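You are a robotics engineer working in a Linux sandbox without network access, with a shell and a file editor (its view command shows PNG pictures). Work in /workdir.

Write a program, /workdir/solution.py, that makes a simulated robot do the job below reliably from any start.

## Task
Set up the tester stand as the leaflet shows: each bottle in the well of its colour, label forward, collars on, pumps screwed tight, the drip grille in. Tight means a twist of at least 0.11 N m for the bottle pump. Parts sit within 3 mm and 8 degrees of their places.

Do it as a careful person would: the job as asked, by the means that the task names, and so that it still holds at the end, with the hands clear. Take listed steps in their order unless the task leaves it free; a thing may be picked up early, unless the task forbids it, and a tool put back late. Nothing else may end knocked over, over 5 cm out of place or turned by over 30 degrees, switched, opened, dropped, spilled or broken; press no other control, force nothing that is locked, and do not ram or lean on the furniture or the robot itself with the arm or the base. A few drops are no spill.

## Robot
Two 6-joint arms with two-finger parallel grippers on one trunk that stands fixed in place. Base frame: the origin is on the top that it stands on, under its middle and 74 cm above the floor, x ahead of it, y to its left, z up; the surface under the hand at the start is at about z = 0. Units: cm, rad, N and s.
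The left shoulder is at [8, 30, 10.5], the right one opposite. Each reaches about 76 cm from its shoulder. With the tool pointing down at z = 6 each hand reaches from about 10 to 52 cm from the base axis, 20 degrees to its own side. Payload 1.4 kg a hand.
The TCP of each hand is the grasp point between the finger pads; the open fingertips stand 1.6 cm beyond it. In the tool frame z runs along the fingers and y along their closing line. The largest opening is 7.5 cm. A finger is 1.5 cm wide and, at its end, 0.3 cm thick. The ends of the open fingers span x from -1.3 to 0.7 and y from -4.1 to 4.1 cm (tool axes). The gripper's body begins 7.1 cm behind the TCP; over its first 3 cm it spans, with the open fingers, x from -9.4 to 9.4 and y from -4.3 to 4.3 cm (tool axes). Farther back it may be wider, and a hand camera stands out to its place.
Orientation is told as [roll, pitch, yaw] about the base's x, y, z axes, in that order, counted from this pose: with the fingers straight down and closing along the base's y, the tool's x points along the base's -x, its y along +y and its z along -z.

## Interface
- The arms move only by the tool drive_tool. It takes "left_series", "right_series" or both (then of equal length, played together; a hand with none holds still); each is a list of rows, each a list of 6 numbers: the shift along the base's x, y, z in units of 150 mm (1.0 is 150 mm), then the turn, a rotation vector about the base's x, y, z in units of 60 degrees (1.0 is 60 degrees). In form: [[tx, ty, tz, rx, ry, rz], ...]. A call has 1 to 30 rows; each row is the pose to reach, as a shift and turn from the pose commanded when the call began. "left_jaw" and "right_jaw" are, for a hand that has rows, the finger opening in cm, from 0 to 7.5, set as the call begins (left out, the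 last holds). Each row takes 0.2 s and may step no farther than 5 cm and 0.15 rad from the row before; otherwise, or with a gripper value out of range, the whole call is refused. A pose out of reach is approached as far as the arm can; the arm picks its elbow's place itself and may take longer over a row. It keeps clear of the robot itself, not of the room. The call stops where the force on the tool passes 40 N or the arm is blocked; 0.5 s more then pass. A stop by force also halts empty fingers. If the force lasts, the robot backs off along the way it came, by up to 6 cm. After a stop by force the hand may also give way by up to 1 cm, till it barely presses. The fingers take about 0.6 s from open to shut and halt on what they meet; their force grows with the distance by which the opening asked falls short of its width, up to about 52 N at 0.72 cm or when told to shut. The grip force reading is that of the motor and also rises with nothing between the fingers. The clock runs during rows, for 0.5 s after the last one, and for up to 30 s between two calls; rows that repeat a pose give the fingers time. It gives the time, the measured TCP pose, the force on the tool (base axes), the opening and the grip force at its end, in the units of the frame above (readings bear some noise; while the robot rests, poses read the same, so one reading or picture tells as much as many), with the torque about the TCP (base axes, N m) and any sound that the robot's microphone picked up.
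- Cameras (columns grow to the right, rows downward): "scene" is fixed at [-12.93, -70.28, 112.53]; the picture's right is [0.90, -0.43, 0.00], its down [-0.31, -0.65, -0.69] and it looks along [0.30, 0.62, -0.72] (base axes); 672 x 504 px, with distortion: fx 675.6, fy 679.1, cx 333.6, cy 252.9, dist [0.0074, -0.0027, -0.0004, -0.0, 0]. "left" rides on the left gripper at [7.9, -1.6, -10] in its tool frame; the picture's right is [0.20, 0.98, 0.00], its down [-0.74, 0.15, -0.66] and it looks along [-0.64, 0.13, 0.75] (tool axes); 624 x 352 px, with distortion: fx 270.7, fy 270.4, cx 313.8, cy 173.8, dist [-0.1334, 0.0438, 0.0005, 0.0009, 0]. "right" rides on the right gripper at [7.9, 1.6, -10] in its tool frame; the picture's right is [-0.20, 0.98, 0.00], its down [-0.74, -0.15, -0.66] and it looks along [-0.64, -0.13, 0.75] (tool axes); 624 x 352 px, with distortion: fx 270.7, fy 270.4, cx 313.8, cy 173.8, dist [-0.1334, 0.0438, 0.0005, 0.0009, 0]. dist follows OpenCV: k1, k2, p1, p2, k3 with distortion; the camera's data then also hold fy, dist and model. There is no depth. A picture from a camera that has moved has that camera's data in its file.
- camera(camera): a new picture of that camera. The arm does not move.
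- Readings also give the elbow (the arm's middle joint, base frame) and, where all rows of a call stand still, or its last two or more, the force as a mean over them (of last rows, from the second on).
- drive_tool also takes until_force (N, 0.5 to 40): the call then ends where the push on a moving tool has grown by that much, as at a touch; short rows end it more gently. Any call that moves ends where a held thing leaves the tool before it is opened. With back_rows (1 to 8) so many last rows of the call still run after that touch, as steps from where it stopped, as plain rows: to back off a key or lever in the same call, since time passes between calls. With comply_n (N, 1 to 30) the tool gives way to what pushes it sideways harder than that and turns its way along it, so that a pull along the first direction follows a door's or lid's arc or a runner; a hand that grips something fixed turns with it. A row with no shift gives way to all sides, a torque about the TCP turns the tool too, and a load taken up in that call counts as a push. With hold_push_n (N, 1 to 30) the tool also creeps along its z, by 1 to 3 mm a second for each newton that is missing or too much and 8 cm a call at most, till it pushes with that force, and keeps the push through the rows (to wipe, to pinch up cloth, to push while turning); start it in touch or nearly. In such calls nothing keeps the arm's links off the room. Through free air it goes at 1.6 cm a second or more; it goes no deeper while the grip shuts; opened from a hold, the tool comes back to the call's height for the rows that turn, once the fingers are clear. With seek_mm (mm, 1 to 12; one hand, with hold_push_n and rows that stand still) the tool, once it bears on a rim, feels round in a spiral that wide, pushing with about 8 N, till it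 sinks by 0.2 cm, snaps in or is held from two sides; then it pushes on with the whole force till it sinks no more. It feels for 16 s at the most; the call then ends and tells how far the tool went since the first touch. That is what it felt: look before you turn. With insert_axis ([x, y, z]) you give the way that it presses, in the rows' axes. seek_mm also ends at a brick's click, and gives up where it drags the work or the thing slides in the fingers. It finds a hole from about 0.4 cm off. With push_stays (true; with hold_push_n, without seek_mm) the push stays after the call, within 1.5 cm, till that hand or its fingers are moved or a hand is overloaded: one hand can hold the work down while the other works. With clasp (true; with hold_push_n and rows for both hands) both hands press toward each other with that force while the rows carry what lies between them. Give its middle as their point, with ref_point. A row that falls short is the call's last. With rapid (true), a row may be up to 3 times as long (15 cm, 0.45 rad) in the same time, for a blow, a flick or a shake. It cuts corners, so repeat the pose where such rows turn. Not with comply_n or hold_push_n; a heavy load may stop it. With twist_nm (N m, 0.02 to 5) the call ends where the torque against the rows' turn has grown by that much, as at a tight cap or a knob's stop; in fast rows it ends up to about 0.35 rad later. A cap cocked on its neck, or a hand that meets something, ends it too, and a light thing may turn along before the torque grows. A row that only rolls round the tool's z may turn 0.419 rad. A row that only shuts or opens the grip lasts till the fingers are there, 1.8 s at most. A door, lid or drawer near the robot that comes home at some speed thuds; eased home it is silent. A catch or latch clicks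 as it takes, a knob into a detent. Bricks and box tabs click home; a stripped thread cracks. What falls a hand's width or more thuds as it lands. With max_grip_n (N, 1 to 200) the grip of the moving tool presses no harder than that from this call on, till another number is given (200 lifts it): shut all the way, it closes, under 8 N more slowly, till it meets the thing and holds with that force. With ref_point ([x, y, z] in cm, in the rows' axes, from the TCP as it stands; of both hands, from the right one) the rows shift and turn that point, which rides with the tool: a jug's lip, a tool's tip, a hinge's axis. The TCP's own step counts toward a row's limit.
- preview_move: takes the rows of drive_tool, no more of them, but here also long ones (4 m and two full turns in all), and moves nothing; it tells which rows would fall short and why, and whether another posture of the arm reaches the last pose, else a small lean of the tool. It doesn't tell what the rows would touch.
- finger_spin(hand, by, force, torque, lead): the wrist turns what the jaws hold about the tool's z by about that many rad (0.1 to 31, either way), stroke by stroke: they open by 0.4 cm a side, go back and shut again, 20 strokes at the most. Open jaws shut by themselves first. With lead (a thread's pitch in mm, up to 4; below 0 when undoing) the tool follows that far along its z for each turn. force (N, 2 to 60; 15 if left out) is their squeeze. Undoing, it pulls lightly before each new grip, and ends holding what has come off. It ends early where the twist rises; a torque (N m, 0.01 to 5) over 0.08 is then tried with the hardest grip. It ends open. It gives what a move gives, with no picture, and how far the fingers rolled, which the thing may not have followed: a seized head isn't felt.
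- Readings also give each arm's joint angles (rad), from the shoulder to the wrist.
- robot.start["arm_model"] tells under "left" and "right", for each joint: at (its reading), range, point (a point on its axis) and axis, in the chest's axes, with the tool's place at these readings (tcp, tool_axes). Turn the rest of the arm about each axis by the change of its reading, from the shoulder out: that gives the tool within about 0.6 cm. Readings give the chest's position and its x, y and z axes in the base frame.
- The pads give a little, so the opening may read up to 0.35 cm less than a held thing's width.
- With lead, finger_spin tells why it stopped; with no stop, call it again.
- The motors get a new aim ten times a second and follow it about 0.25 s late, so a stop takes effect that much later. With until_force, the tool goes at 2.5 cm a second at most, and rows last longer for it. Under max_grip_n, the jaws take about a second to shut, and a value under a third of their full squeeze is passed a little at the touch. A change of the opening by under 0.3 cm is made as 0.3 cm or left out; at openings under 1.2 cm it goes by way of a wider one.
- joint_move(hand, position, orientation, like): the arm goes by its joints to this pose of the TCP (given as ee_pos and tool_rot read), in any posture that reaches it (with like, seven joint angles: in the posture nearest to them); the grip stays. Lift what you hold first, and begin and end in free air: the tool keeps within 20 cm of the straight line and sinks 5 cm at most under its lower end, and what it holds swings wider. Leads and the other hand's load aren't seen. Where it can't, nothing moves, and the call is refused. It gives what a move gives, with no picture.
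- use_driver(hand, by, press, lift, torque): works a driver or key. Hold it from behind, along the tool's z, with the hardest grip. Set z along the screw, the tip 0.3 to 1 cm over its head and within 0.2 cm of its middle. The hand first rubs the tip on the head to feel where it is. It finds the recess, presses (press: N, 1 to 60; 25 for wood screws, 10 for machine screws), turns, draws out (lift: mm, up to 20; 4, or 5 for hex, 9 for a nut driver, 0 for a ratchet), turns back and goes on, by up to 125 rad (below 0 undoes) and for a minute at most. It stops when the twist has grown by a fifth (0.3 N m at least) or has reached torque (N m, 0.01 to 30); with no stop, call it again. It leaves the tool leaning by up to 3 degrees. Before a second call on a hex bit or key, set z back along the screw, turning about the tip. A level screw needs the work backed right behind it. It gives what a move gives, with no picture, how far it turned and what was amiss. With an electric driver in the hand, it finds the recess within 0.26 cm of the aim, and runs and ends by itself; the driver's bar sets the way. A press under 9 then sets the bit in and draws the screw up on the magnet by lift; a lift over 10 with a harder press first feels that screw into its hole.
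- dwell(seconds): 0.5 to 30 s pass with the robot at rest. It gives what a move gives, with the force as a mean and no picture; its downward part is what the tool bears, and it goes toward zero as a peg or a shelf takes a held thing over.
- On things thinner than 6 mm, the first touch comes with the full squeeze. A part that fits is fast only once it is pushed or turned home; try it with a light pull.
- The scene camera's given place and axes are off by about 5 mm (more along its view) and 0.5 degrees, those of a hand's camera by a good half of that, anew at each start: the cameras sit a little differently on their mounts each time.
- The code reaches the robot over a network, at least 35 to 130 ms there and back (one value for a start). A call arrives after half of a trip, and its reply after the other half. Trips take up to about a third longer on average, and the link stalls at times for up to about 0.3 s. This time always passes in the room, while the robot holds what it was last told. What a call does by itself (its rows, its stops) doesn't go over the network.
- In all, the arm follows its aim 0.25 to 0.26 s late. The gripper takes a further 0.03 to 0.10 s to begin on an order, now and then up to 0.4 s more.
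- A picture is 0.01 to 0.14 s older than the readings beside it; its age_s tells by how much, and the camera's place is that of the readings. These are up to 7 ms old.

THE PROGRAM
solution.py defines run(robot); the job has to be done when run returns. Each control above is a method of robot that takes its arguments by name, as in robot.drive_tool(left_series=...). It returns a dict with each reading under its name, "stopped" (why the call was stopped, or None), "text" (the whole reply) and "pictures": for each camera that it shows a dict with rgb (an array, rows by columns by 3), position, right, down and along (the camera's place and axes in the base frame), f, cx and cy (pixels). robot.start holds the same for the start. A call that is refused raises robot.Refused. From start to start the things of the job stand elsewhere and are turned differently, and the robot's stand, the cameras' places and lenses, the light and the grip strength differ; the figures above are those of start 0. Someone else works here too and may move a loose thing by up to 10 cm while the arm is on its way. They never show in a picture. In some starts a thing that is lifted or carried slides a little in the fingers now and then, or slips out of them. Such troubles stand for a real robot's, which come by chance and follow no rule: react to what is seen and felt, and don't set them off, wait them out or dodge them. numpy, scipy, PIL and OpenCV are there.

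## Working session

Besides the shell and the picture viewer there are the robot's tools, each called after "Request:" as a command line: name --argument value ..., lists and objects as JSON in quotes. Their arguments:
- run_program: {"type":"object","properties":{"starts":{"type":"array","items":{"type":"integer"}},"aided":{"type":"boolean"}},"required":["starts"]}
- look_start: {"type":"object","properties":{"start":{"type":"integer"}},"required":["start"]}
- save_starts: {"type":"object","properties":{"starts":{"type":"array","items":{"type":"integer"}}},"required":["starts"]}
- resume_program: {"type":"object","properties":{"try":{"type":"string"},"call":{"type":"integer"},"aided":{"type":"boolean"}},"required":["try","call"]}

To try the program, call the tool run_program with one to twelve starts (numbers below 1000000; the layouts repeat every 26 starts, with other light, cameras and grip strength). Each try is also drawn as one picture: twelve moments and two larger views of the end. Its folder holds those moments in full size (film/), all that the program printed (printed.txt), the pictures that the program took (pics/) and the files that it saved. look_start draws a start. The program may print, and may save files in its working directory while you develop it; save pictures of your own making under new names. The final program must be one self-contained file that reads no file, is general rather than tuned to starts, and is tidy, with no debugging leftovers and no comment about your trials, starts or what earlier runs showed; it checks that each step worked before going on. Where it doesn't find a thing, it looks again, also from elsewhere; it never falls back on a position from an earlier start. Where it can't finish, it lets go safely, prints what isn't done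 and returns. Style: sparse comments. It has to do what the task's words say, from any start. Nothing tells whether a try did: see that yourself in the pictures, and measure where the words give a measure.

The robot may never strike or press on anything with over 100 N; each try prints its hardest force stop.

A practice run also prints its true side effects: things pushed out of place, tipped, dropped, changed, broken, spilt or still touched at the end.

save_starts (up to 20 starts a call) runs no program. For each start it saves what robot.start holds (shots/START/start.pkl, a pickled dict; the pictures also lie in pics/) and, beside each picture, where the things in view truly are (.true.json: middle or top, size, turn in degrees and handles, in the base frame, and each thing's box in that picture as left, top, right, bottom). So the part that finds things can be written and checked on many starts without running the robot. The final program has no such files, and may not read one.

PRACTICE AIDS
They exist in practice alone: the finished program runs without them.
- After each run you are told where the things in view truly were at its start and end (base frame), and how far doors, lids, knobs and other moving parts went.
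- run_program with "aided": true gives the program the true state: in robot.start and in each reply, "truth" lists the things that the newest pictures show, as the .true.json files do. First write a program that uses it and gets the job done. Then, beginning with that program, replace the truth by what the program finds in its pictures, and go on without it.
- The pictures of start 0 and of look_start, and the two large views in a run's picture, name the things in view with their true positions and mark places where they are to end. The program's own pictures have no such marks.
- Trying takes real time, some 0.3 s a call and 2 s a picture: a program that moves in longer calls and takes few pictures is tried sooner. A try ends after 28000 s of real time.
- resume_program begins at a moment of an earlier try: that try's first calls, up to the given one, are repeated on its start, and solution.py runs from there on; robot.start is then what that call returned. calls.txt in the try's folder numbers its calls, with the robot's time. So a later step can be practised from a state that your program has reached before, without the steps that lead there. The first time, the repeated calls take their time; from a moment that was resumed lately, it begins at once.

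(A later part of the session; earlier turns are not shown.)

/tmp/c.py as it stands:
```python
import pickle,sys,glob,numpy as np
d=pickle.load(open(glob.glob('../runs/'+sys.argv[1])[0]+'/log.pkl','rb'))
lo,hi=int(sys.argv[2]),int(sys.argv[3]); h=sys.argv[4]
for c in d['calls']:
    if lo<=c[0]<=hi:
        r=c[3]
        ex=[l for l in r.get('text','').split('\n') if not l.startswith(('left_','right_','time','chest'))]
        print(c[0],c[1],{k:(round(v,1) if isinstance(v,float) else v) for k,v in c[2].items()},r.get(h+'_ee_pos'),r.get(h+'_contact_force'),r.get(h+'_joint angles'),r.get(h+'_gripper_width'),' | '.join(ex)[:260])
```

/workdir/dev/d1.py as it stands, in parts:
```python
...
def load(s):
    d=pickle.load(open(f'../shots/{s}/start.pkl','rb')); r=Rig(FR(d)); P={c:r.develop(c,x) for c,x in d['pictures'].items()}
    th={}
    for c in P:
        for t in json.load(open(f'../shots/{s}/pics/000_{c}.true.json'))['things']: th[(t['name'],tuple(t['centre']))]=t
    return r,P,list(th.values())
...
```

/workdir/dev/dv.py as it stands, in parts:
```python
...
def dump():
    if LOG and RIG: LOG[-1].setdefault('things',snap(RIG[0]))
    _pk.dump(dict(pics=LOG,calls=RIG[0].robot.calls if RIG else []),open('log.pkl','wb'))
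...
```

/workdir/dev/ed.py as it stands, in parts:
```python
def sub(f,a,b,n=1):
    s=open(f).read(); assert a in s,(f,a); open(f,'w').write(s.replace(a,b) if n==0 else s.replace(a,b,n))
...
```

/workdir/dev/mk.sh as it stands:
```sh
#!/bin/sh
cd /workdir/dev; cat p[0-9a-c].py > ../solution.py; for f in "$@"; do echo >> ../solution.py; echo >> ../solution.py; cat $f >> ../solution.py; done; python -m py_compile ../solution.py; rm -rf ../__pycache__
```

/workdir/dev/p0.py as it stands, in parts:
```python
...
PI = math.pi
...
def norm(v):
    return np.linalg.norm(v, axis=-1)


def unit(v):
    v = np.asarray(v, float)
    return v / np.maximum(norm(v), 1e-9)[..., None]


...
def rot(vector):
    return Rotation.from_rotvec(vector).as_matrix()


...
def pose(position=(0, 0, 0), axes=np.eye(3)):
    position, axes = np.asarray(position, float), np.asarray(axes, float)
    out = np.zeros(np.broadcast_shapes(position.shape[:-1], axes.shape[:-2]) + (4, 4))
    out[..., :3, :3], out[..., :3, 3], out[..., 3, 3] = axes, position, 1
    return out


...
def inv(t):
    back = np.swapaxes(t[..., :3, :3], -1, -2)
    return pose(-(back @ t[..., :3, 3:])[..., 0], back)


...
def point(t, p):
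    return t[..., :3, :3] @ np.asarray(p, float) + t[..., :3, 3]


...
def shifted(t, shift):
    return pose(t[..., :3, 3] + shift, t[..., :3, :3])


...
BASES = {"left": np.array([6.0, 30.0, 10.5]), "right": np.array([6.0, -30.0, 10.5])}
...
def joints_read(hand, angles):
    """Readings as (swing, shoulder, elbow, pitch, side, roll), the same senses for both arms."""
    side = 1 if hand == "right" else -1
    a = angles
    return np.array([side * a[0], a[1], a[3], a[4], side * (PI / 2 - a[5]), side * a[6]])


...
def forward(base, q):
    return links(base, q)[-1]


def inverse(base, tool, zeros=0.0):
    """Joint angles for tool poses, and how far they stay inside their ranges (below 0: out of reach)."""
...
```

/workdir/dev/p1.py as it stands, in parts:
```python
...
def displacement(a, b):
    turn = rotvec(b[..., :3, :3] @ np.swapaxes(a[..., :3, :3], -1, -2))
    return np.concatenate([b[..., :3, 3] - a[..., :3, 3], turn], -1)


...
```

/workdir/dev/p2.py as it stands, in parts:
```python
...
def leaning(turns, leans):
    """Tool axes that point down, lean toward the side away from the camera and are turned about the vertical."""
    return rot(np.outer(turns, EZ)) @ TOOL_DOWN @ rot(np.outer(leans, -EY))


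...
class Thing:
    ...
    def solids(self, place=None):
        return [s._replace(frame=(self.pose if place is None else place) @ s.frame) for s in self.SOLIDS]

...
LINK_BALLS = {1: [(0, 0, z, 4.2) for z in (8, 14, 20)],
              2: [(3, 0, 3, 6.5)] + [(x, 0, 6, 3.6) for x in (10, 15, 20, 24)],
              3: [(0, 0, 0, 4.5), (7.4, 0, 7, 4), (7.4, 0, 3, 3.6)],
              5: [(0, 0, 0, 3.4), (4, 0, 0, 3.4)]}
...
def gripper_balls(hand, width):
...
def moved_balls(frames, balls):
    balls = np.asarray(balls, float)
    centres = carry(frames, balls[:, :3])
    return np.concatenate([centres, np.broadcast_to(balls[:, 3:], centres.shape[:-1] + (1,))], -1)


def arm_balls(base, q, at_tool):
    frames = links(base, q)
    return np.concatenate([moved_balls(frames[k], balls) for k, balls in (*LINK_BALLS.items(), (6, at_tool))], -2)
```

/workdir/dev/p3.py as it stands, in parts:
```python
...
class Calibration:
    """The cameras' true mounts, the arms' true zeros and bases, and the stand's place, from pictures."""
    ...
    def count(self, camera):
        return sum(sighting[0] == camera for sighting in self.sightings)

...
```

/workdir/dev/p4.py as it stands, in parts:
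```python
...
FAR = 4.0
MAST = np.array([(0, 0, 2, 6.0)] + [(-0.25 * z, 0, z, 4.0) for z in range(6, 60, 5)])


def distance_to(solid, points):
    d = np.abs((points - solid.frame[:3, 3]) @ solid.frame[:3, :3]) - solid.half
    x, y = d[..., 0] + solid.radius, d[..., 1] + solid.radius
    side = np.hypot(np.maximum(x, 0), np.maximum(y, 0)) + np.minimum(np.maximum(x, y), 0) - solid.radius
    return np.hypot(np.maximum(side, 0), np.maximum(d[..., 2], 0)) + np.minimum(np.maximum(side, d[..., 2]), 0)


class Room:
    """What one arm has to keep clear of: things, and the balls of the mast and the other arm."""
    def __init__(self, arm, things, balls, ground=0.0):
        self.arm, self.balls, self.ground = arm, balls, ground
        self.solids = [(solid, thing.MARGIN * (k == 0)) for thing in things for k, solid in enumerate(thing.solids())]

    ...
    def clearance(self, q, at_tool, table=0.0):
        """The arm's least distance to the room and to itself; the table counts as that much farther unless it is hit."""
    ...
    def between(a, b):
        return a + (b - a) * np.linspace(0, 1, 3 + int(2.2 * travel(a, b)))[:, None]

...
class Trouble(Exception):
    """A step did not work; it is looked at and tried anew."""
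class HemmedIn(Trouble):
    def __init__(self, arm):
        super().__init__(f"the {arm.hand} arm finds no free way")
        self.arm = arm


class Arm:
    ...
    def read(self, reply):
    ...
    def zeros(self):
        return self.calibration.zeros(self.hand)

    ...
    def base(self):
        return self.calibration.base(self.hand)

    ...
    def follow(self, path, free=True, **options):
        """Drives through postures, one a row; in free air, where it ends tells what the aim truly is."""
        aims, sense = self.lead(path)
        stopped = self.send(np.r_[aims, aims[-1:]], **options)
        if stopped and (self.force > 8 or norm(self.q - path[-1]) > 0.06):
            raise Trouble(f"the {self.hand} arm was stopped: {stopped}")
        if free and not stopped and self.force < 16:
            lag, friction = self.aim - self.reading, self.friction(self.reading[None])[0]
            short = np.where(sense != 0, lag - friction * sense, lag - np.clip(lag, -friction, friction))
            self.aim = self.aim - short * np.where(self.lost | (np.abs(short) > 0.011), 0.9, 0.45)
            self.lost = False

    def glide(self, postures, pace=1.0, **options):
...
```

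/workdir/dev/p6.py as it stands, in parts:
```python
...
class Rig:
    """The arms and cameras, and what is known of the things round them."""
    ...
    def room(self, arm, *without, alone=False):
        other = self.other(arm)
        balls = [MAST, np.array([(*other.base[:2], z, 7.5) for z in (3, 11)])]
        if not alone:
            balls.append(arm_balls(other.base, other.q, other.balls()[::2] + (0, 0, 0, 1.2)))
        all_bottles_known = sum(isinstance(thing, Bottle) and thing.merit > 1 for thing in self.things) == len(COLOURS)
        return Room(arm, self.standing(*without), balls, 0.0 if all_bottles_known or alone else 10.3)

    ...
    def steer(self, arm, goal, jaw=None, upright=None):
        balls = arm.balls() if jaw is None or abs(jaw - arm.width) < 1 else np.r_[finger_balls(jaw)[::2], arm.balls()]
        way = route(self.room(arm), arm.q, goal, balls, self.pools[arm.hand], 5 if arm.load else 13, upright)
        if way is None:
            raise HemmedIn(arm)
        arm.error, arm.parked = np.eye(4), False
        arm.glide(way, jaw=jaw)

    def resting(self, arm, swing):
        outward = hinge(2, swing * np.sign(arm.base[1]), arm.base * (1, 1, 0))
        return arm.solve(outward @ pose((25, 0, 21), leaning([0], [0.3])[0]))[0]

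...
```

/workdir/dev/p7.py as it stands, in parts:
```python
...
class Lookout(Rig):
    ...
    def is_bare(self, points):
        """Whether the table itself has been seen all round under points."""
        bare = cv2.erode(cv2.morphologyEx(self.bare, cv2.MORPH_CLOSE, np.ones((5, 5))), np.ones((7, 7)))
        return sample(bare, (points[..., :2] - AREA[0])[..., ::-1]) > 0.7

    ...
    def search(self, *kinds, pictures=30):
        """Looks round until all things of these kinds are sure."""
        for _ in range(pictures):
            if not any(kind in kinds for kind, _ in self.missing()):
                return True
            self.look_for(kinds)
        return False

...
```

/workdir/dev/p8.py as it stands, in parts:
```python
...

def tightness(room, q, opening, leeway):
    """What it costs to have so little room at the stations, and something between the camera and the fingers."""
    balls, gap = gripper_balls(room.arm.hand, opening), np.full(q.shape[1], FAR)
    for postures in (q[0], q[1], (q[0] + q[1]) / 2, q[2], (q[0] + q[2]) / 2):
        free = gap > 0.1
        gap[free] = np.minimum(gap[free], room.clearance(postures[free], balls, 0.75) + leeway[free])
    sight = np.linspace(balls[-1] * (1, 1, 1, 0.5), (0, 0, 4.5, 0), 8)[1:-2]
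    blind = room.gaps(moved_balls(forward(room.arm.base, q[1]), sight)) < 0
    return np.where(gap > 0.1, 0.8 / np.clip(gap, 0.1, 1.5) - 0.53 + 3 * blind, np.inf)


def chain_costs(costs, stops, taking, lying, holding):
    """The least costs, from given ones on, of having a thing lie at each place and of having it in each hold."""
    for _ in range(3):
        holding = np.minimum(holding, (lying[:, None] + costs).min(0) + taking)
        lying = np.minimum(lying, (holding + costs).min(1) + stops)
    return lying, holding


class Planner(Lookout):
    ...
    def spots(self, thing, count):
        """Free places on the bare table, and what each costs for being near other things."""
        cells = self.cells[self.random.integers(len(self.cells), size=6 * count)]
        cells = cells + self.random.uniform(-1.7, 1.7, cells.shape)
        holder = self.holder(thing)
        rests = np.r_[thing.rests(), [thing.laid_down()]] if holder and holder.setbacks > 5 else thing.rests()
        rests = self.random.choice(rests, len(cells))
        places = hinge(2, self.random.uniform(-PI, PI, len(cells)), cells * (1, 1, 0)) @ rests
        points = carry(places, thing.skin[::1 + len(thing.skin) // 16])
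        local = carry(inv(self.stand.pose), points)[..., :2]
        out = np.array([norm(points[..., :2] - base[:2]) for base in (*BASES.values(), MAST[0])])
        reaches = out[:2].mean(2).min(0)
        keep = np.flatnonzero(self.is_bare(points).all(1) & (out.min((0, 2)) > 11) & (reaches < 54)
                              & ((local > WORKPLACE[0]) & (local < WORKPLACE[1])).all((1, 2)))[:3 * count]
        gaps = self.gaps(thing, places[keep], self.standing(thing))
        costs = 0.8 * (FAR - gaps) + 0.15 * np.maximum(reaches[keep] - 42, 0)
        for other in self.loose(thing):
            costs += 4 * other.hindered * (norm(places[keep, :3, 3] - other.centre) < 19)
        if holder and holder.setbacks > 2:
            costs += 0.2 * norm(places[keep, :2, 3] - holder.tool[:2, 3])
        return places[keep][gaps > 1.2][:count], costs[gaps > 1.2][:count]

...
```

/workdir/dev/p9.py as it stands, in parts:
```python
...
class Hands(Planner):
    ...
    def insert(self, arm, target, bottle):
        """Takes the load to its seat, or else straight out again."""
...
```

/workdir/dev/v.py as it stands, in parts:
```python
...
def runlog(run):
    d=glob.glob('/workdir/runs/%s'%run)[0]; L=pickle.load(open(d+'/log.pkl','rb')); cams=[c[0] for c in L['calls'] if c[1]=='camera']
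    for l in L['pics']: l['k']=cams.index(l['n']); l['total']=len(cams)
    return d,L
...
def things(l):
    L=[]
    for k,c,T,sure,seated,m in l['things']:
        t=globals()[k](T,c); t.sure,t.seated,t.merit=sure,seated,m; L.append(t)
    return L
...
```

```bash
cd /workdir/dev; cat > g4.py <<'E'
import pickle as _pk
def body_gaps(hand,q,width):
    b=arm_balls(BASES[hand],q,gripper_balls(hand,width)); own=sum(map(len,LINK_BALLS.values()))
    out=[]
    for name,c in (('own',BASES[hand]),('other',BASES['left' if hand=='right' else 'right'])):
        h=b[:,own-5:] if name=='own' else b
        out.append((np.hypot(norm(h[...,:2]-c[:2]),np.maximum(h[...,2]-12,0))-7.3-h[...,3]).min(1))
    out.append((norm(b[:,:,None,:3]-MAST[:,:3])-MAST[:,3]-b[:,:,None,3]).min((1,2)))
    return np.array(out).T
def run(robot):
    rig=Rig(robot); rnd=np.random.default_rng(5); res=[]
    for arm in rig.arms.values():
        arm.glide([rig.resting(arm,0.0)],jaw=5.0); arm.glide([rig.resting(arm,0.8)])
    for arm in rig.arms.values():
        h=arm.hand; sg=np.sign(arm.base[1])
        arm.glide([rig.resting(arm,-0.4)]); 
        n=400000
        P=np.c_[rnd.uniform(-2,26,n),rnd.uniform(-48,48,n),rnd.uniform(0.5,16,n)]
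        ax=rot(np.c_[rnd.normal(0,.45,(n,2)),np.zeros(n)])@leaning(rnd.uniform(-PI,PI,n),np.zeros(n))
        q,m=inverse(BASES[h],pose(P,ax)); q=q[m>0.05][:30000]
        g=body_gaps(h,q,5.0); count=[0,0,0]
        for k in range(len(q)):
            w=g[k].argmin()
            if not -3<g[k,w]<-0.5 or count[w]>=170: continue
            T=forward(BASES[h],q[k]); c=[BASES[h],BASES[h]*(1,-1,1),np.zeros(3)][w]
            away=unit((T[:3,3]-c)*(1,1,0)+rnd.normal(0,3,3)*(1,1,0))
            tools=shifted(T,np.outer(np.linspace(9,0,22),away))
            path,mm=inverse(BASES[h],tools)
            if mm.min()<0.03: continue
            lead=np.linspace(arm.aim,path[0],9)[1:-1]
            if body_gaps(h,np.r_[lead,path[:1]],5.0).min()<4.5: continue
            path=np.r_[lead,path]
            rows=displacement(forward(BASES[h],arm.aim),forward(BASES[h],path))/np.repeat([15,PI/3],3)
            try: t=robot.preview_move(**{h+'_series':rows.tolist()})['text']
            except robot.Refused as e: t='REFUSED '+str(e)
            count[w]+=1; res.append((h,w,path,t))
        print(h,count)
        arm.glide([rig.resting(arm,0.8)])
    _pk.dump(res,open('prev.pkl','wb'))
    for r in res[:4]: print(r[3][:400])
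E
./mk.sh g4.py
```

```text
(no output)
```

Request:
run_program --starts '[0]' --aided true

```text
start 0: the program ran to its end; ended at 125 s after 1028 calls; force stops 0; side effects: none; picture: runs/039_start0/film.png
truly, at the start (base frame, cm): blue tester bottle middle [31.9, 49.2, 5.7], turned -8.0 degrees; tester collar middle [45.2, 25.1, 0.5], turned 11.0 degrees; orange tester bottle middle [25.4, 53.0, 5.7], turned -94.0 degrees; tester collar middle [46.0, 32.1, 0.5], turned 158.0 degrees; green tester bottle middle [10.7, 65.5, 5.7], turned 29.0 degrees; tester collar middle [14.0, -8.3, 0.5], turned -33.0 degrees; pink tester bottle middle [5.7, 54.3, 5.7], turned 173.0 degrees; tester collar middle [16.8, 14.9, 0.5], turned -101.0 degrees; drip grille middle [21.0, 33.1, 0.7], turned -101.0 degrees; bottle pump middle [47.2, 2.2, 1.5], turned -116.0 degrees; bottle pump middle [41.1, 27.7, 3.8], turned -64.0 degrees; bottle pump middle [17.3, 3.7, 1.5], turned -88.0 degrees; bottle pump middle [28.6, 1.4, 1.5], turned -119.0 degrees; leaflet middle [64.8, 18.8, 13.3], turned -91.0 degrees
truly, at the end (base frame, cm): blue tester bottle middle [31.9, 49.2, 5.7], turned -8.0 degrees; tester collar middle [45.2, 25.1, 0.5], turned 11.0 degrees; orange tester bottle middle [25.4, 53.0, 5.7], turned -94.0 degrees; tester collar middle [46.0, 32.1, 0.5], turned 158.0 degrees; pink tester bottle middle [5.7, 54.3, 5.7], turned 173.0 degrees; tester collar middle [16.8, 14.9, 0.5], turned -101.0 degrees; drip grille middle [21.0, 33.1, 0.7], turned -101.0 degrees; bottle pump middle [47.2, 2.2, 1.5], turned -116.0 degrees; bottle pump middle [41.1, 27.7, 3.8], turned -64.0 degrees; bottle pump middle [17.3, 3.7, 1.5], turned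 -88.0 degrees; bottle pump middle [28.6, 1.4, 1.5], turned -119.0 degrees; detangler middle [17.5, -70.5, 4.0], turned -80.0 degrees; gift tray middle [31.5, -75.0, 1.8], turned -90.0 degrees; bath foam middle [9.5, -75.5, 4.0], turned -85.0 degrees; sunscreen middle [17.5, -80.5, 4.0], turned -105.0 degrees
left [170, 170, 170]
right [170, 170, 170]
left hand would fall short: row 8, 9, 10, 11, 12, 13, 14, 15, 16, 17, 18, 19, 20, 21, 22, 23, 24, 25, 26, 27, 28, 29 (row 8: joint 6 at its end (1 is at the shoulder); short by 2.8 cm and 2.74 rad; no clear posture reaches the last pose from here)
left hand would fall short: row 12, 13, 14, 15, 16, 17, 18, 19, 20, 21, 22, 23, 24, 25, 26, 27, 28, 29 (row 12: the arm would meet the robot's body; short by 0.4 cm and 0.0 rad; no clear posture reaches the last pose from here)
left hand would fall short: row 20, 21, 22, 23, 24, 25, 26, 27, 28, 29 (row 20: the arm would meet the robot's body; short by 0.5 cm and 0.0 rad; no clear posture reaches the last pose from here)
every row is in reach
```

```bash
cd /workdir/dev; cat > /tmp/g5.py <<'E'
from lib import *
import re,collections
src=open('g4.py').read(); exec(src[:src.index('def run')])
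R=pickle.load(open('../runs/039_start0/prev.pkl','rb'))
C=collections.Counter(); B=[]
for h,w,path,t in R:
    m=re.search(r'\(row (\d+): ([^;]*); short by ([\d.]+)',t)
    C[(w,m.group(2) if m else t[:30])]+=1
    if m and 'body' in m.group(2) and int(m.group(1))>8:
        k=int(m.group(1))-1; s=min(float(m.group(3))/(9/21),1)
        B.append((h,w,path[k]+(path[k-1]-path[k])*s,1))
    elif not m: B.append((h,w,path[-1],0))
print(C)
for w in range(3):
    for hit in (1,0):
        g=np.array([body_gaps(h,q[None],5.0)[0,w] for h,ww,q,x in B if ww==w and x==hit])
        if len(g): print(w,hit,len(g),np.percentile(g,[0,5,25,50,75,95,100]).round(1))
pickle.dump(B,open('/tmp/B.pkl','wb'))
E
PYTHONPATH=.:$PYTHONPATH python /tmp/g5.py
```

```text
Counter({(np.int64(2), "the arm would meet the robot's body"): 276, (np.int64(0), "the arm would meet the robot's body"): 198, (np.int64(1), 'every row is in reach'): 152, (np.int64(0), 'every row is in reach'): 119, (np.int64(1), 'the arm would meet the other arm'): 104, (np.int64(1), "the arm would meet the robot's body"): 84, (np.int64(2), 'every row is in reach'): 64, (np.int64(0), 'joint 6 at its end (1 is at the shoulder)'): 21, (np.int64(0), 'joint 4, 6 at its end (1 is at the shoulder)'): 2})
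0 1 198 [-2.3 -1.9 -1.  -0.5  0.4  3.3  4.6]
0 0 119 [-2.9 -2.3 -1.5 -1.1 -0.8 -0.6 -0.5]
1 1 84 [-2.1 -1.4 -0.5  0.5  1.8  3.   3.5]
1 0 152 [-3.  -2.6 -1.7 -1.1 -0.8 -0.5 -0.5]
2 1 276 [-2.5 -1.4 -0.6 -0.2  0.4  1.5  2.9]
2 0 64 [-2.2 -1.9 -1.3 -0.8 -0.6 -0.5 -0.5]
```

```bash
cd /workdir/dev; cat > /tmp/g6.py <<'E'
from lib import *
src=open('g4.py').read(); exec(src[:src.index('def run')])
B=pickle.load(open('/tmp/B.pkl','rb'))
own=sum(map(len,LINK_BALLS.values()))
for w in range(3):
    print('----',w)
    L=[]
    for h,ww,q,x in B:
        if ww!=w or not x: continue
        g=body_gaps(h,q[None],5.0)[0,w]; c=[BASES[h],BASES[h]*(1,-1,1),np.zeros(3)][w]*(1,1,0)
        b=arm_balls(BASES[h],q,gripper_balls(h,5.0))[own-5:]
        d=np.hypot(norm(b[:,:2]-c[:2]),np.maximum(b[:,2]-12,0))-b[:,3] if w<2 else (norm(b[:,None,:3]-MAST[:,:3])-MAST[:,3]).min(1)-b[:,3]
        k=d.argmin(); T=forward(BASES[h],q)
        L.append((g,h,(b[k,:3]-c).round(1),b[k,3].round(1),point(inv(T),b[k,:3]).round(1),(T[:3,3]-c).round(1),point(inv(T),c+(0,0,b[k,2])).round(1)))
    L.sort(key=lambda l:-l[0])
    for l in L[:14]+L[-5:]: print('%.1f'%l[0],*l[1:])
E
PYTHONPATH=.:$PYTHONPATH python /tmp/g6.py
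```

```text
---- 0
4.6 left [ 2.1 12.3  6.6] 0.6 [-7.5 -4.3 -6.1] [-6.3 18.6  5.6] [-11.6 -15.6  -2.9]
4.4 left [-1.1 12.2  4.2] 0.6 [-7.5 -4.3 -6.1] [-11.   15.5   2.3] [ -8.3 -16.5  -4.9]
4.1 right [  0.5 -12.6   3.6] 1.2 [-6.3  3.7 -6. ] [ -9.  -13.2   3.8] [-7.5 14.   1.1]
3.8 left [ 3.8 11.7  8.3] 1.2 [-0.3  3.7 -6. ] [ 2.4 13.7  1.6] [ 7.6 12.8 -3.7]
3.7 right [ 2.5 11.4  2.8] 0.6 [-7.5  4.3 -6.1] [12.4 14.8  1.4] [-7.9 15.8 -7.8]
3.6 left [-1.7 10.9  3.2] 0.2 [ 0.5 -2.6  1.4] [-3.1 13.4  4.2] [  7.1 -10.4   5.7]
3.5 left [ 3.2 11.5  7.4] 1.2 [-6.3 -3.7 -6. ] [-2.8 15.9  1.5] [ -5.9 -15.6  -4.3]
3.4 right [ 3.3 10.4  4.3] 0.2 [-0.4 -2.7  1.5] [ 4.6 13.1  4.2] [ -3.2 -11.5   7.1]
3.4 left [  5.6 -10.5   5.7] 1.2 [-0.3  3.7 -6. ] [  0.9 -14.6   2.4] [ 4.5 14.  -2.6]
3.3 right [ -3.2 -11.4   6.7] 1.2 [-6.3  3.7 -6. ] [-11.3 -13.    2.1] [-6.2 15.5 -6.2]
3.3 left [ 0.6 10.7  0.6] 0.2 [ 0.5 -2.7  1.4] [-0.3 13.6  0.7] [  5.7 -10.7   6.1]
3.2 right [-0.8 12.4  5.6] 2.0 [  8.6   1.7 -10.9] [ 9.4 22.   4.5] [ 16.8  -6.3 -15.9]
3.1 left [-1.8 11.5  7.1] 1.2 [-2.3 -3.7 -6. ] [-3.  15.5  0.9] [ -2.3 -15.3  -6.9]
3.1 left [ 3.2 11.1  9.3] 1.2 [-0.3 -3.7 -6. ] [-0.9 14.6  4.7] [  4.8 -14.   -4.3]
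-2.0 right [ 7.4  2.2 16. ] 3.4 [ -4.4  -0.  -16.6] [11.9  8.1  0.5] [ -4.7   7.2 -19.3]
-2.1 left [ 6.9 -2.1  6.7] 2.0 [  8.6  -1.7 -10.9] [20.3 -2.9  2.7] [ 14.8  -2.  -14.6]
-2.2 right [ 6.4 -2.9 13.4] 2.0 [  8.6   1.7 -10.9] [10.7  7.9  5.7] [  5.    7.6 -12.4]
-2.3 right [ 2.  -5.6 15.7] 2.0 [  8.6   1.7 -10.9] [  4.5 -17.2   8.2] [ 14.2   1.4 -12.9]
-2.3 left [ 6.6 -2.2  7.4] 2.0 [  8.6  -1.7 -10.9] [ 15.7 -11.    1.4] [ 11.6  -6.4 -15.1]
---- 1
3.5 left [ 5.2 10.5  9.8] 1.0 [-4.2 -3.4 -4.5] [ 0.8 14.4  5.9] [ -4.9 -14.1   0.4]
3.5 right [  2.5 -10.6   3.3] 0.2 [0.5 2.7 1.4] [  3.  -13.6   3.9] [ 4.2 12.4  5. ]
3.4 right [  3.8 -10.2   5. ] 0.2 [ 0.5 -2.6  1.5] [  4.3 -13.2   4.9] [  0.5 -11.6   7.6]
3.4 left [ 2.5 10.5  2.2] 0.2 [-0.3 -2.6  1.4] [ 3.6 13.3  2.3] [ -2.8 -12.4   5.3]
3.0 right [  1.  -10.5   1.9] 0.2 [0.5 2.7 1.5] [  1.5 -13.4   1.2] [ 0.9 10.5  8.4]
2.9 right [  2.7 -10.    1.8] 0.2 [-0.3  2.6  1.5] [  3.2 -13.    2. ] [-0.6 11.7  6.5]
2.7 left [ 3.9 11.4  6.3] 2.0 [  8.6  -1.7 -10.9] [16.6 15.2  2. ] [ 16.1 -11.1 -12.1]
2.6 right [ 4.7 -8.8  6.1] 0.2 [-0.4 -2.6  1.4] [  3.1 -11.4   6.5] [-5.8 -2.9  9.9]
2.5 left [4.5 8.9 4.5] 0.2 [ 0.5 -2.7  1.4] [ 5.2 11.4  2.9] [ 1.9 -7.3 10.2]
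2.5 left [4.2 9.  6.1] 0.2 [ 0.5 -2.6  1.4] [ 4.2 12.1  5.9] [ 6.1 -9.2  6.4]
2.4 left [ 2.4 12.5 17.1] 4.0 [ -7.    6.5 -16.6] [11.7 16.5  0.8] [-15.3  15.7 -13.9]
2.3 right [ 4.1 -8.9  5.9] 0.2 [-0.3  2.7  1.5] [ 7.1 -8.7  6.4] [-7.6  2.1  8. ]
2.2 right [ 2.5 -9.3  6.7] 0.2 [-0.3 -2.6  1.5] [  0.9 -11.9   7.1] [-6.9 -5.7  7.9]
2.2 right [ 4.3 -8.6  3.7] 0.2 [0.5 2.6 1.5] [  3.6 -11.6   3.9] [7.9 8.3 4. ]
-1.5 left [ 2.   6.1 10.7] 0.6 [-7.5  4.3 -6.1] [8.  9.7 2.7] [-9.2 10.4 -5.3]
-1.7 right [ 5.7 -4.9  2.8] 2.0 [  8.6   1.7 -10.9] [ 18.2 -11.    0.8] [ 14.2   4.  -15.4]
-1.9 left [ 5.6 -4.9  4.6] 2.0 [  8.6  -1.7 -10.9] [18.4 -1.1  0.6] [  8.5   3.1 -16.6]
-1.9 left [ 1.5  5.8 11.3] 0.6 [-7.5  4.3 -6.1] [ 6.8 10.2  3.2] [-10.5   9.2  -4.4]
-2.1 left [0.6 9.2 9.3] 4.0 [ -8.1   5.9 -16.6] [14.7 20.2  1.6] [-12.5  13.9 -18.3]
---- 2
2.9 right [ 4.8 -0.6 11.5] 0.7 [-8.8  3.6 -7.7] [ 9.5 -7.9  2.8] [-12.    6.9  -6.1]
2.7 right [ 4.4 -1.7 11.6] 0.7 [-8.8  3.6 -7.7] [11.  -7.3  2.9] [-12.2   6.9  -7.3]
2.6 left [ 4.1  2.3 11.7] 0.7 [-8.8 -3.6 -7.7] [12.6 -1.8  3.9] [-13.2  -3.7  -5.9]
2.3 left [ 4.   0.9 12.5] 0.7 [-8.8 -3.6 -7.7] [10.9  3.8  2.8] [-12.4  -5.4  -6.7]
1.7 right [ 3.2  2.  10.5] 0.6 [-7.5  4.3 -6.1] [10.6 -2.   4.1] [-8.   8.  -5.5]
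1.7 right [6.9 3.2 4.2] 0.2 [-0.8  2.7  0.8] [7.4 6.  4.9] [-7.8  4.6  3.1]
1.7 right [ 6.6 -1.1  7.5] 1.0 [-4.2  3.4 -4.5] [12.2 -1.   3.1] [-8.5  8.6 -4.7]
1.7 right [ 4.5  1.1 11.2] 1.7 [-7.9  2.9 -8.4] [15.9 -0.2  7.9] [-10.9   5.8 -10.5]
1.6 left [ 2.6 -3.  12.7] 0.7 [-8.8 -3.6 -7.7] [ 9.9 -8.5  4.5] [-11.2  -6.8  -8.1]
1.6 right [ 2.9  2.2 12.9] 0.7 [-8.8  3.6 -7.7] [9.5 9.4 5.5] [-12.2   4.8  -7.7]
1.6 right [ 3.6  3.6 11.2] 1.7 [-7.9  2.9 -8.4] [11.4 10.6  5.6] [-11.9   5.6 -10. ]
1.6 left [ 4.   2.5 21.4] 4.0 [ -8.8   5.4 -16.6] [8.7 8.9 3.5] [-13.5   5.1 -16.3]
1.5 right [ 7.4 -0.2  4.6] 0.3 [-2.   2.8 -0.9] [8.8 2.6 2.9] [-9.   2.1  1.4]
1.5 left [3.3 1.9 8.7] 0.2 [ 0.5 -2.6  1.4] [4.8 4.3 9.9] [ 2.6 -5.9  1.5]
-2.0 left [-2.  -1.6 28.5] 3.4 [ -4.4   0.  -16.6] [ 3.3 -8.4 13.5] [ -2.1  -0.9 -17.3]
-2.2 left [-2.1 -0.6 30.1] 4.0 [-11.4   0.1 -16.6] [ 9.7  3.7 14.3] [-10.3   1.8 -15.7]
-2.2 right [-1.2  2.3 26.5] 4.0 [ -9.1  -5.1 -16.6] [ 8.5 -7.4 12.3] [ -7.   -3.8 -16.2]
-2.5 right [-5.   2.9 19. ] 2.0 [  8.6   1.7 -10.9] [ 5.7  5.2 10.3] [  4.7  -2.6 -10.3]
-2.5 right [-4.3 -4.8 24.7] 4.0 [ -8.8  -5.4 -16.6] [11.1 -7.  12.7] [ -7.4 -10.2 -12.5]
```

```bash
cd /workdir/dev; cat > /tmp/g7.py <<'E'
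from lib import *
from scipy.optimize import least_squares
B=pickle.load(open('/tmp/B.pkl','rb'))
own=sum(map(len,LINK_BALLS.values()))
def box(P,hx,hy,top,cx=0):
    d=np.abs(P-(cx,0,0))-(hx,hy,top); return norm(np.maximum(d,0))+np.minimum(d.max(-1),0)
def data(ws):
    D=[(arm_balls(BASES[h],q,gripper_balls(h,5.0))[own-5:]-np.r_[[BASES[h],BASES[h]*(1,-1,1),np.zeros(3)][w]*(1,1,0),0],x) for h,w,q,x in B if w in ws]
    return np.array([d[0] for d in D]),np.array([d[1] for d in D])
b,hit=data((0,1)); n=b.shape[1]
grp=np.zeros(n,int); grp[:5]=1; grp[-4:]=2; grp[5:14]=3; grp[-16:-4]=3
def gaps(p,b):
    g=np.minimum(box(b[...,:3],*p[:4]),np.hypot(norm(b[...,:2]),np.maximum(b[...,2]-p[5],0))-p[4])
    return (g-b[...,3]-p[6:10][grp]).min(1)
def res(p): g=gaps(p,b); return np.r_[np.where(hit,g,np.minimum(g,0)),0.01*p[6:]]
for s in range(4):
    p=least_squares(res,np.array([3.6,10,6,0,5,12,.5,0,0,.5])+np.random.normal(0,.5,10),loss='soft_l1',f_scale=.3).x
    r=res(p); print(p.round(2),np.percentile(r[:len(hit)][hit>0],[0,5,25,50,75,95,100]).round(2))
b,hit=data((2,))
def gaps(p,b):
    P=b[...,:3]; foot=np.hypot(np.maximum(norm(P[...,:2])-p[0],0),np.maximum(P[...,2]-p[1],0))
    a=np.array([p[3],0,0]); d=unit(np.array([p[4],0,1])); t=(P-a)@d; pole=norm(P-a-t[...,None]*d)-p[2]
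    return (np.minimum(foot,pole)-b[...,3]-p[6:10][grp]).min(1)
for s in range(4):
    p=least_squares(res,np.array([5,6,3,0,-.25,0,.5,0,0,.5])+np.random.normal(0,.2,10)*(1,1,1,1,.1,1,1,1,1,1),loss='soft_l1',f_scale=.3).x
    r=res(p); print(p.round(2),np.percentile(r[:len(hit)][hit>0],[0,5,25,50,75,95,100]).round(2))
E
PYTHONPATH=.:$PYTHONPATH python /tmp/g7.py
```

```text
[ 5.67 12.95  8.95  0.69  8.62 12.13 -2.47 -3.77 -3.06 -2.6 ] [-1.95 -0.69 -0.21  0.18  0.63  1.18  3.27]
[ 4.79 12.19  8.19  0.61  7.88 11.97 -1.64 -2.87 -2.27 -2.28] [-2.   -0.64 -0.19  0.15  0.65  1.21  3.18]
[ 5.64 12.98  8.99  0.66  8.7  12.   -2.47 -3.7  -3.12 -2.92] [-1.96 -0.63 -0.2   0.17  0.64  1.17  3.19]
[ 5.63 13.06  9.08  0.6   8.68 12.07 -2.54 -3.85 -3.11 -2.52] [-1.95 -0.63 -0.21  0.16  0.66  1.17  3.27]
[     5.56      5.45      2.25      4.2      -0.39 -12936.15     -0.16     -0.82     -0.87      0.23] [-1.75 -0.71 -0.22  0.01  0.25  1.03  1.63]
[    5.56     5.45     2.24     4.2     -0.39 10356.1     -0.16    -0.82    -0.87     0.23] [-1.75 -0.71 -0.22  0.01  0.25  1.03  1.63]
[16.48  5.49  3.29  3.86 -0.36 -5.35 -0.94 -2.2  -1.99 -1.06] [-1.96 -0.64 -0.26 -0.01  0.36  0.71  1.26]
[    5.56     5.45     2.24     4.2     -0.39 31168.62    -0.16    -0.81    -0.87     0.23] [-1.75 -0.71 -0.22  0.01  0.25  1.03  1.63]
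```

```bash
cd /workdir/dev; python /tmp/c.py '038_start25' 1055 1067 left | cut -c1-150; cat > /tmp/g8.py <<'E'
from v import *
d,L=runlog('038_start25'); l=L['pics'][-1]; T=things(l); cal=Calibration(); cal.x=l['x']
own=sum(map(len,LINK_BALLS.values()))
for c in L['calls']:
    if c[0] in (1050,1055,1056,1057,1058,1060,1064,1067):
        q=joints_read('left',c[3]['left_joint angles'])+cal.zeros('left')
        b=arm_balls(cal.base('left'),q,gripper_balls('left',c[3]['left_gripper_width']))
        o=[]
        for t in T:
            g=np.min([distance_to(s,b[:,:3])-b[:,3] for s in t.solids()],0)
            if g.min()<3: o.append('%s %.1f ball %d'%(t,g.min(),g.argmin()))
        g=(norm(b[:,None,:3]-MAST[:,:3])-MAST[:,3]).min(1)-b[:,3]
        print(c[0],o,'mast %.1f %d'%(g.min(),g.argmin()),'floor %.1f %d'%((b[:,2]-b[:,3]).min(),(b[:,2]-b[:,3]).argmin()),len(b))
E
PYTHONPATH=.:$PYTHONPATH python /tmp/g8.py
```

```text
1055 drive_tool {'left_jaw': 7.5} [9.83, -17.3, 5.5] [-2.5, 3.2, 10.4] [1.185, 0.597, 0.0, 2.285, -1.159, 0.812, 1.056] 7.42 left hand out of reach, a
1056 drive_tool {'left_jaw': 7.5} [13.81, -11.06, 5.63] [-3.4, 3.3, 1.5] [1.012, 0.51, 0.0, 2.494, -1.278, 0.709, 1.068] 7.5 left joints allow a turn 
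1057 drive_tool {} [17.89, -10.28, 9.75] [-0.1, 1.2, 0.4] [0.902, 0.281, 0.0, 2.299, -0.52, 0.635, 1.059] 7.5 left joints allow a turn about the tool'
1058 drive_tool {} [16.86, -8.91, 9.71] [0.6, 0.1, -0.7] [0.915, 0.182, 0.0, 2.337, -0.351, 0.712, 1.072] 7.5 left joints allow a turn about the tool'
1059 drive_tool {} [16.56, -8.51, 9.57] [-1.3, 0.8, -0.2] [0.92, 0.157, 0.0, 2.342, -0.298, 0.733, 1.068] 7.5 left joints allow a turn about the tool'
1060 drive_tool {} [16.37, -8.05, 9.44] [-0.3, -4.3, -3.9] [0.913, 0.161, 0.0, 2.323, -0.237, 0.705, 1.0] 7.5 left joints allow a turn about the tool'
1061 drive_tool {} [16.34, -8.49, 9.16] [0.2, -1.7, -2.3] [0.934, 0.157, 0.0, 2.295, -0.171, 0.761, 1.009] 7.5 left joints allow a turn about the tool
1062 drive_tool {} [16.33, -8.64, 8.93] [0.3, -0.8, -0.1] [0.946, 0.155, 0.0, 2.272, -0.117, 0.798, 0.998] 7.5 left joints allow a turn about the tool
1063 drive_tool {} [16.27, -8.76, 8.67] [2.0, -3.6, -4.1] [0.956, 0.155, 0.0, 2.257, -0.077, 0.831, 0.988] 7.5 left joints allow a turn about the tool
1064 drive_tool {} [16.3, -8.55, 8.79] [-1.0, -0.1, -0.2] [0.946, 0.161, 0.0, 2.255, -0.075, 0.799, 0.984] 7.5 left joints allow a turn about the tool
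1065 drive_tool {} [16.2, -8.71, 8.48] [-0.7, 0.1, -0.2] [0.96, 0.161, 0.0, 2.241, -0.04, 0.838, 0.974] 7.5 left joints allow a turn about the tool's 
1066 drive_tool {} [16.15, -8.74, 8.3] [0.4, -0.9, -0.3] [0.967, 0.161, 0.0, 2.232, -0.019, 0.853, 0.963] 7.5 left joints allow a turn about the tool'
1067 drive_tool {} [15.92, -8.07, 8.62] [-0.8, -1.7, 0.4] [0.942, 0.168, 0.0, 2.227, 0.003, 0.771, 0.908] 7.49 left joints allow a turn about the tool
1050 ['rack 2.3 ball 10', 'pump 0.6 ball 24'] mast -0.2 97 floor 0.3 93 98
1055 ['rack 2.3 ball 11', 'pump 1.4 ball 54'] mast -0.0 97 floor 0.5 81 98
1056 ['rack -1.1 ball 84'] mast 1.4 97 floor 0.5 81 98
1057 ['rack -2.4 ball 78'] mast 9.1 97 floor 5.2 54 98
1058 ['rack -2.0 ball 21'] mast 8.7 97 floor 5.1 54 98
1060 ['rack -1.7 ball 21'] mast 8.6 97 floor 4.7 54 98
1064 ['rack -1.5 ball 21'] mast 8.2 97 floor 4.2 54 98
1067 ['rack -1.5 ball 21'] mast 8.4 97 floor 4.0 54 98
```

```bash
cd /workdir/dev; cat > /tmp/g9.py <<'E'
from lib import *
B=pickle.load(open('/tmp/B.pkl','rb'))
def ev(BODY):
    for w in range(3):
        for hit in (1,0):
            g=np.array([Room(None,[],BODY).gaps(moved_balls(forward(BASES[h],q[None]),gripper_balls(h,5.0)))[0] for h,ww,q,x in B if ww==w and x==hit])
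            print(w,hit,len(g),np.percentile(g,[0,5,25,50,75,95,100]).round(1))
M=np.array([(0,0,2,6.0),(0,0,7,4.2),(-0.5,0,11,3.8)]+[(-0.25*z,0,z,4.0) for z in range(16,60,5)])
for r,dy,z,rc in ((3.5,6.5,2.5,6.5),(4.2,6.5,3,6.5),(4.6,6.2,3.5,6.5)):
    F=[np.array([(*(b[:2]+(0,y)),z,r) for y in (-dy,dy)]+[(*b[:2],zz,rc) for zz in (3,11)]) for b in BASES.values()]
    print(r,dy,z); ev([M]+F)
ev_=pickle.load(open('/tmp/ev.pkl','rb'))
print([round(float(Room(None,[],[M]+F).gaps(moved_balls(forward(BASES[e[2]],joints_read(e[2],e[5])[None]),gripper_balls(e[2],5.0)))[0]),1) for e in ev_[::4] if 'body' in e[3]])
E
PYTHONPATH=.:$PYTHONPATH python /tmp/g9.py
```

```text
3.5 6.5 2.5
0 1 198 [-1.1 -0.5  0.1  0.5  1.3  2.3  3.3]
0 0 119 [-1.6 -1.2 -0.4  0.   0.4  0.7  4. ]
1 1 84 [-1.1 -0.3  0.6  1.3  1.9  2.6  3.5]
1 0 152 [-2.1 -1.6 -0.4  0.2  0.7  4.   4. ]
2 1 276 [-2.5 -1.8 -1.  -0.5 -0.   0.7  3.8]
2 0 64 [-2.2 -1.9 -1.2 -0.8 -0.6  0.8  2.6]
4.2 6.5 3
0 1 198 [-1.1 -0.6  0.   0.4  0.8  1.6  3.1]
0 0 119 [-1.6 -1.2 -0.4  0.   0.4  0.7  4. ]
1 1 84 [-1.1 -0.3  0.4  0.8  1.3  1.7  2.6]
1 0 152 [-2.1 -1.6 -0.4  0.2  0.7  4.   4. ]
2 1 276 [-2.5 -1.8 -1.  -0.5 -0.   0.7  3.5]
2 0 64 [-2.2 -1.9 -1.2 -0.8 -0.6  0.8  2.6]
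4.6 6.2 3.5
0 1 198 [-1.6 -0.7 -0.   0.4  0.7  1.4  3.1]
0 0 119 [-1.9 -1.3 -0.4  0.   0.3  0.7  4. ]
1 1 84 [-1.1 -0.5  0.1  0.6  1.   1.5  2.4]
1 0 152 [-2.1 -1.6 -0.5  0.2  0.7  4.   4. ]
2 1 276 [-2.5 -1.8 -1.  -0.5 -0.   0.7  3.3]
2 0 64 [-2.2 -1.9 -1.2 -0.8 -0.6  0.8  2.6]
[0.5, 1.2, 1.2, -0.8, -0.4, 2.4, 0.3, 1.4, 1.5, 1.3, 1.2, 1.1, 1.3, 1.3, 1.0, 1.0, 1.3, 1.6, 1.6, 2.2, 2.1, 0.7, -0.7, 2.0, -0.7, 1.8, 2.3, 0.2, 0.2, 1.5, -0.3, -0.4, 1.7, 1.3, 1.0, 2.3, 0.7, 0.7, 0.7, 2.1, 2.1, 0.2, 0.2, 1.1, -0.1, 1.6, -0.2, -0.2, 1.5, -1.6, 0.4, 0.4, 0.3, 0.2, 0.2, 1.0, 1.4, 0.4, 0.5, 0.6, 0.4, 0.4, 0.1, 0.1, -0.8, -0.4]
```

```bash
cd /workdir/dev; cat > /tmp/e.py <<'E'
from ed import *
sub('p4.py','''MAST = np.array([(0, 0, 2, 6.0)] + [(-0.25 * z, 0, z, 4.0) for z in range(6, 60, 5)])
''','''MAST = np.array([(0, 0, 2, 6.0), (0, 0, 7, 4.2), (-0.5, 0, 11, 3.8)] + [(-0.25 * z, 0, z, 4.0) for z in range(16, 60, 5)])
FEET = [np.array([(x, y + side, 2.5, 4.0) for side in (-6.5, 6.5)]) for x, y, _ in BASES.values()]
# the robot's own guard holds a hand off these balls, going by the readings
TRUNK = [MAST, *FEET, *(np.array([(x, y, z, 6.5) for z in (3, 11)]) for x, y, _ in BASES.values())]
''')
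sub('p4.py','''    def __init__(self, arm):
        super().__init__(f"the {arm.hand} arm finds no free way")
''','''    def __init__(self, arm, how):
        super().__init__(f"the {arm.hand} arm {how}")
''')
sub('p4.py','''raise Trouble(f"the {self.hand} arm was stopped: {stopped}")''','''raise HemmedIn(self, f"was {stopped}")''')
sub('p6.py','raise HemmedIn(arm)','raise HemmedIn(arm, "finds no free way")')
sub('p6.py','balls = [MAST, np.array','balls = [MAST, *FEET, np.array')
between('p8.py','def tightness','def chain_costs','''def tightness(room, q, opening, leeway):
    """What it costs to have so little room at the stations, and something between the camera and the fingers."""
    arm = room.arm
    balls, gap = gripper_balls(arm.hand, opening), np.full(q.shape[1], FAR)
    for postures in (q[0], q[1], (q[0] + q[1]) / 2, q[2], (q[0] + q[2]) / 2):
        free = gap > 0.1
        gap[free] = np.minimum(gap[free], room.clearance(postures[free], balls, 0.75) + leeway[free])
    sight = np.linspace(balls[-1] * (1, 1, 1, 0.5), (0, 0, 4.5, 0), 8)[1:-2]
    blind = room.gaps(moved_balls(forward(arm.base, q[1]), sight)) < 0
    guard = Room(None, [], TRUNK).gaps(moved_balls(forward(BASES[arm.hand], q - arm.zeros), balls)).min(0)
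    return np.where(gap > 0.1, 0.8 / np.clip(gap, 0.1, 1.5) - 0.53 + 3 * blind + 5 * np.maximum(2.5 - guard, 0), np.inf)


''')
sub('p8.py','''        out = np.array([norm(points[..., :2] - base[:2]) for base in (*BASES.values(), MAST[0])])
        reaches = out[:2].mean(2).min(0)
        keep = np.flatnonzero(self.is_bare(points).all(1) & (out.min((0, 2)) > 11) & (reaches < 54)
''','''        reaches = np.min([norm(points[..., :2] - base[:2]).mean(1) for base in BASES.values()], 0)
        clear = Room(None, [], TRUNK).gaps(np.insert(points, 3, 5.0, -1)) > 0
        keep = np.flatnonzero(self.is_bare(points).all(1) & clear & (reaches < 54)
''')
E
PYTHONPATH=.:$PYTHONPATH python /tmp/e.py; ./mk.sh dv.py e7.py; timeout 500 python smoke.py 39 22; awk 'length>124' p?.py; grep -n "MAST" p?.py | cut -c1-140
```

```text
[ 43.607 -16.566   0.   ] -46.932988172651186 [63.964  5.624  0.406] [('blue bottle', np.False_), ('pink bottle', np.False_), ('collar', np.False_), ('collar', np.False_), ('collar', np.False_), ('pump', False), ('grille', np.False_)]
p4.py:6:MAST = np.array([(0, 0, 2, 6.0), (0, 0, 7, 4.2), (-0.5, 0, 11, 3.8)] + [(-0.25 * z, 0, z, 4.0) for z in range(16, 60, 5)])
p4.py:9:TRUNK = [MAST, *FEET, *(np.array([(x, y, z, 6.5) for z in (3, 11)]) for x, y, _ in BASES.values())]
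p6.py:82:        balls = [MAST, *FEET, np.array([(*other.base[:2], z, 7.5) for z in (3, 11)])]
p6.py:103:        picture.hide_balls(MAST, 1)enough
```

```bash
cd /workdir/dev; for s in 2001 2012 2027; do echo $s; grep "TROUBLE" ../runs/038_start$s/out.txt | cut -c1-150; done; sed -n 126,150p ../runs/038_start25/out.txt | cut -c1-200
```

```text
2001
#319 TROUBLE the pump is not seen where it was 
#427 TROUBLE no pump can be taken 
#435 TROUBLE the left arm finds no free way 
#526 TROUBLE the left hand doesn't get to the pump 
#537 TROUBLE the spot for the pump is taken 
#555 TROUBLE the pump is not seen where it was 
#649 TROUBLE the pump has slid in the fingers 
#671 TROUBLE the pump has slid in the fingers 
2012
#92 TROUBLE the green bottle is not seen where it was 
#103 TROUBLE the blue bottle has slid in the fingers 
#142 TROUBLE the pink bottle has slid in the fingers 
#144 TROUBLE the pink bottle has slid in the fingers 
#156 TROUBLE the orange bottle is not seen where it was 
#209 TROUBLE the orange bottle has slid in the fingers 
#211 TROUBLE the orange bottle has slid in the fingers 
#212 TROUBLE the left arm was stopped: stopped in row 1 (left hand): the held thing left the tool; the commanded pose is no 
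#325 TROUBLE the left arm was stopped: stopped in row 7 (left hand): the held thing left the tool; the commanded pose is no 
#475 TROUBLE no pump can be taken 
#595 TROUBLE the left hand doesn't get to the pump 
#600 TROUBLE the pump can't be taken as planned 
#602 TROUBLE the pump is not seen where it was 
#812 TROUBLE the hand has no room to put the pump in as it is held 
2027
#215 TROUBLE the orange bottle is not seen where it was 
#291 TROUBLE the orange bottle has slid in the fingers 
#442 TROUBLE the right arm was stopped: stopped in row 2 (right hand): the arm was blocked; the commanded pose is now the m 
#466 TROUBLE the pump is held up over its seat 
#595 TROUBLE no pump can be taken 
#596 TROUBLE the left arm was stopped: stopped in row 7 (left hand): the held thing left the tool; the commanded pose is no 
#598 TROUBLE the pump is not seen where it was 
#606 TROUBLE the pump can't be taken as planned 
#714 TROUBLE the left arm was stopped: stopped in row 9 (left hand): the held thing left the tool; the commanded pose is no 
#812 TROUBLE no pump can be taken 
#476 PICK pump left cost 3.9 lean 82 open 5.4 FINAL [19. 53.  2.] t 748
#484   held w 3.00 q 0.72 (0.12 -0.01 0.12|0.1 -0.0 0.3)
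#484 PUT pump left cost 0.5 lean 82 open 5.4 FINAL t 766
#488   hover (-0.12 0.06 0.08|-0.1 -0.2 0.0)  err (0.00 -0.00 -0.00|0.0 -0.0 0.0)
#491   sink 4.8 True (0.07 -0.07 4.62|0.0 -0.0 -0.1) [-0.5, -0.5, 0.1]
#496   hover (0.05 0.03 -0.06|-0.1 -0.1 -0.0)  err (0.02 -0.10 0.06|0.0 -0.0 -0.0)
#497   sink -0.2 True (0.03 -0.07 0.03|0.5 -0.3 0.2) [0.1, 0.0, 1.3]
#500   SEAT pump True (0.16 0.35 0.15|3.9 -2.9 0.6)
the pump is not seen on its bottle
#503 TROUBLE the pump is not seen on its bottle 
the right arm was stopped: stopped in row 2 (right hand): the arm was blocked (hand on something outside); the commanded pose is now the measured one
#504 TROUBLE the right arm was stopped: stopped in row 2 (right hand): the arm was blocked (hand on something outside); the 
the pump is not seen on its bottle
#506 TROUBLE the pump is not seen on its bottle 
#511   turn l -713 0.15 False wound 17 seen 15 TRUE [36.8, 10.1, 9.9] yaw 17.0 tilt 0
#518   turn l -696 0.15 False wound 89 seen -58 TRUE [35.9, 10.4, 9.9] yaw -57.0 tilt 0
#528   turn l -624 0.15 False wound 237 seen 154 TRUE [36.8, 11.4, 9.7] yaw 153.0 tilt 0
#535   turn l -476 0.15 False wound 387 seen 4 TRUE [36.5, 10.0, 9.6] yaw 3.0 tilt 0
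#542   turn l -326 0.15 False wound 455 seen -63 TRUE [35.9, 10.3, 9.6] yaw -61.0 tilt 0
#550   turn l -258 0.15 False wound 611 seen 140 TRUE [36.9, 11.2, 9.4] yaw 141.0 tilt 0
#558   turn l -102 0.15 False wound 711 seen 40 TRUE [37.0, 10.1, 9.3] yaw 40.0 tilt 0
#565   turn l -52 0.25 True wound 739 seen 12 TRUE [36.7, 10.0, 9.3] yaw 13.0 tilt 0
#572   turn l -52 0.25 True wound 740 seen 11 TRUE [36.6, 10.0, 9.3] yaw 12.0 tilt 0
no pump can be taken
#573 TROUBLE no pump can be taken 
```

```bash
cd /workdir/dev; python /tmp/c.py '038_start25' 500 506 right | cut -c1-330; python v.py '038_start25' 1.0 500 503 506 508
```

```text
500 camera {'camera': 'left'} None None None None taken
501 drive_tool {} [25.42, -50.33, 22.6] [-0.3, -0.3, -0.5] [-0.799, -0.152, 0.0, 1.578, 1.257, 1.613, 0.094] 5.33 left joints allow a turn about the tool's z of: [2.094, -2.269]
502 drive_tool {'right_jaw': 7.3} [40.86, 15.36, 23.44] [-0.9, -5.5, -0.2] [0.766, 0.834, 0.0, 0.436, 1.143, 0.812, -1.134] 7.29 right joints allow a turn about the tool's z of: [0.0, -0.873]
503 camera {'camera': 'right'} None None None None taken
504 drive_tool {'right_jaw': 7.3} [42.24, 15.41, 18.7] [2.7, 0.8, 0.2] [0.745, 0.876, 0.0, 0.531, 1.086, 0.791, -1.161] 7.34 right joints allow a turn about the tool's z of: [0.0, -0.873] | stops so far: 1 | stopped in row 2 (right hand): the arm was blocked (hand on something outside); the commanded pose is now the measured one
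505 drive_tool {'right_jaw': 7.3} [38.14, 14.51, 21.86] [-1.6, 1.3, -1.4] [0.728, 0.789, 0.0, 0.614, 1.164, 0.56, -1.285] 7.34 right joints allow a turn about the tool's z of: [0.175, -0.698] | stops so far: 1
506 camera {'camera': 'right'} None None None None taken
```

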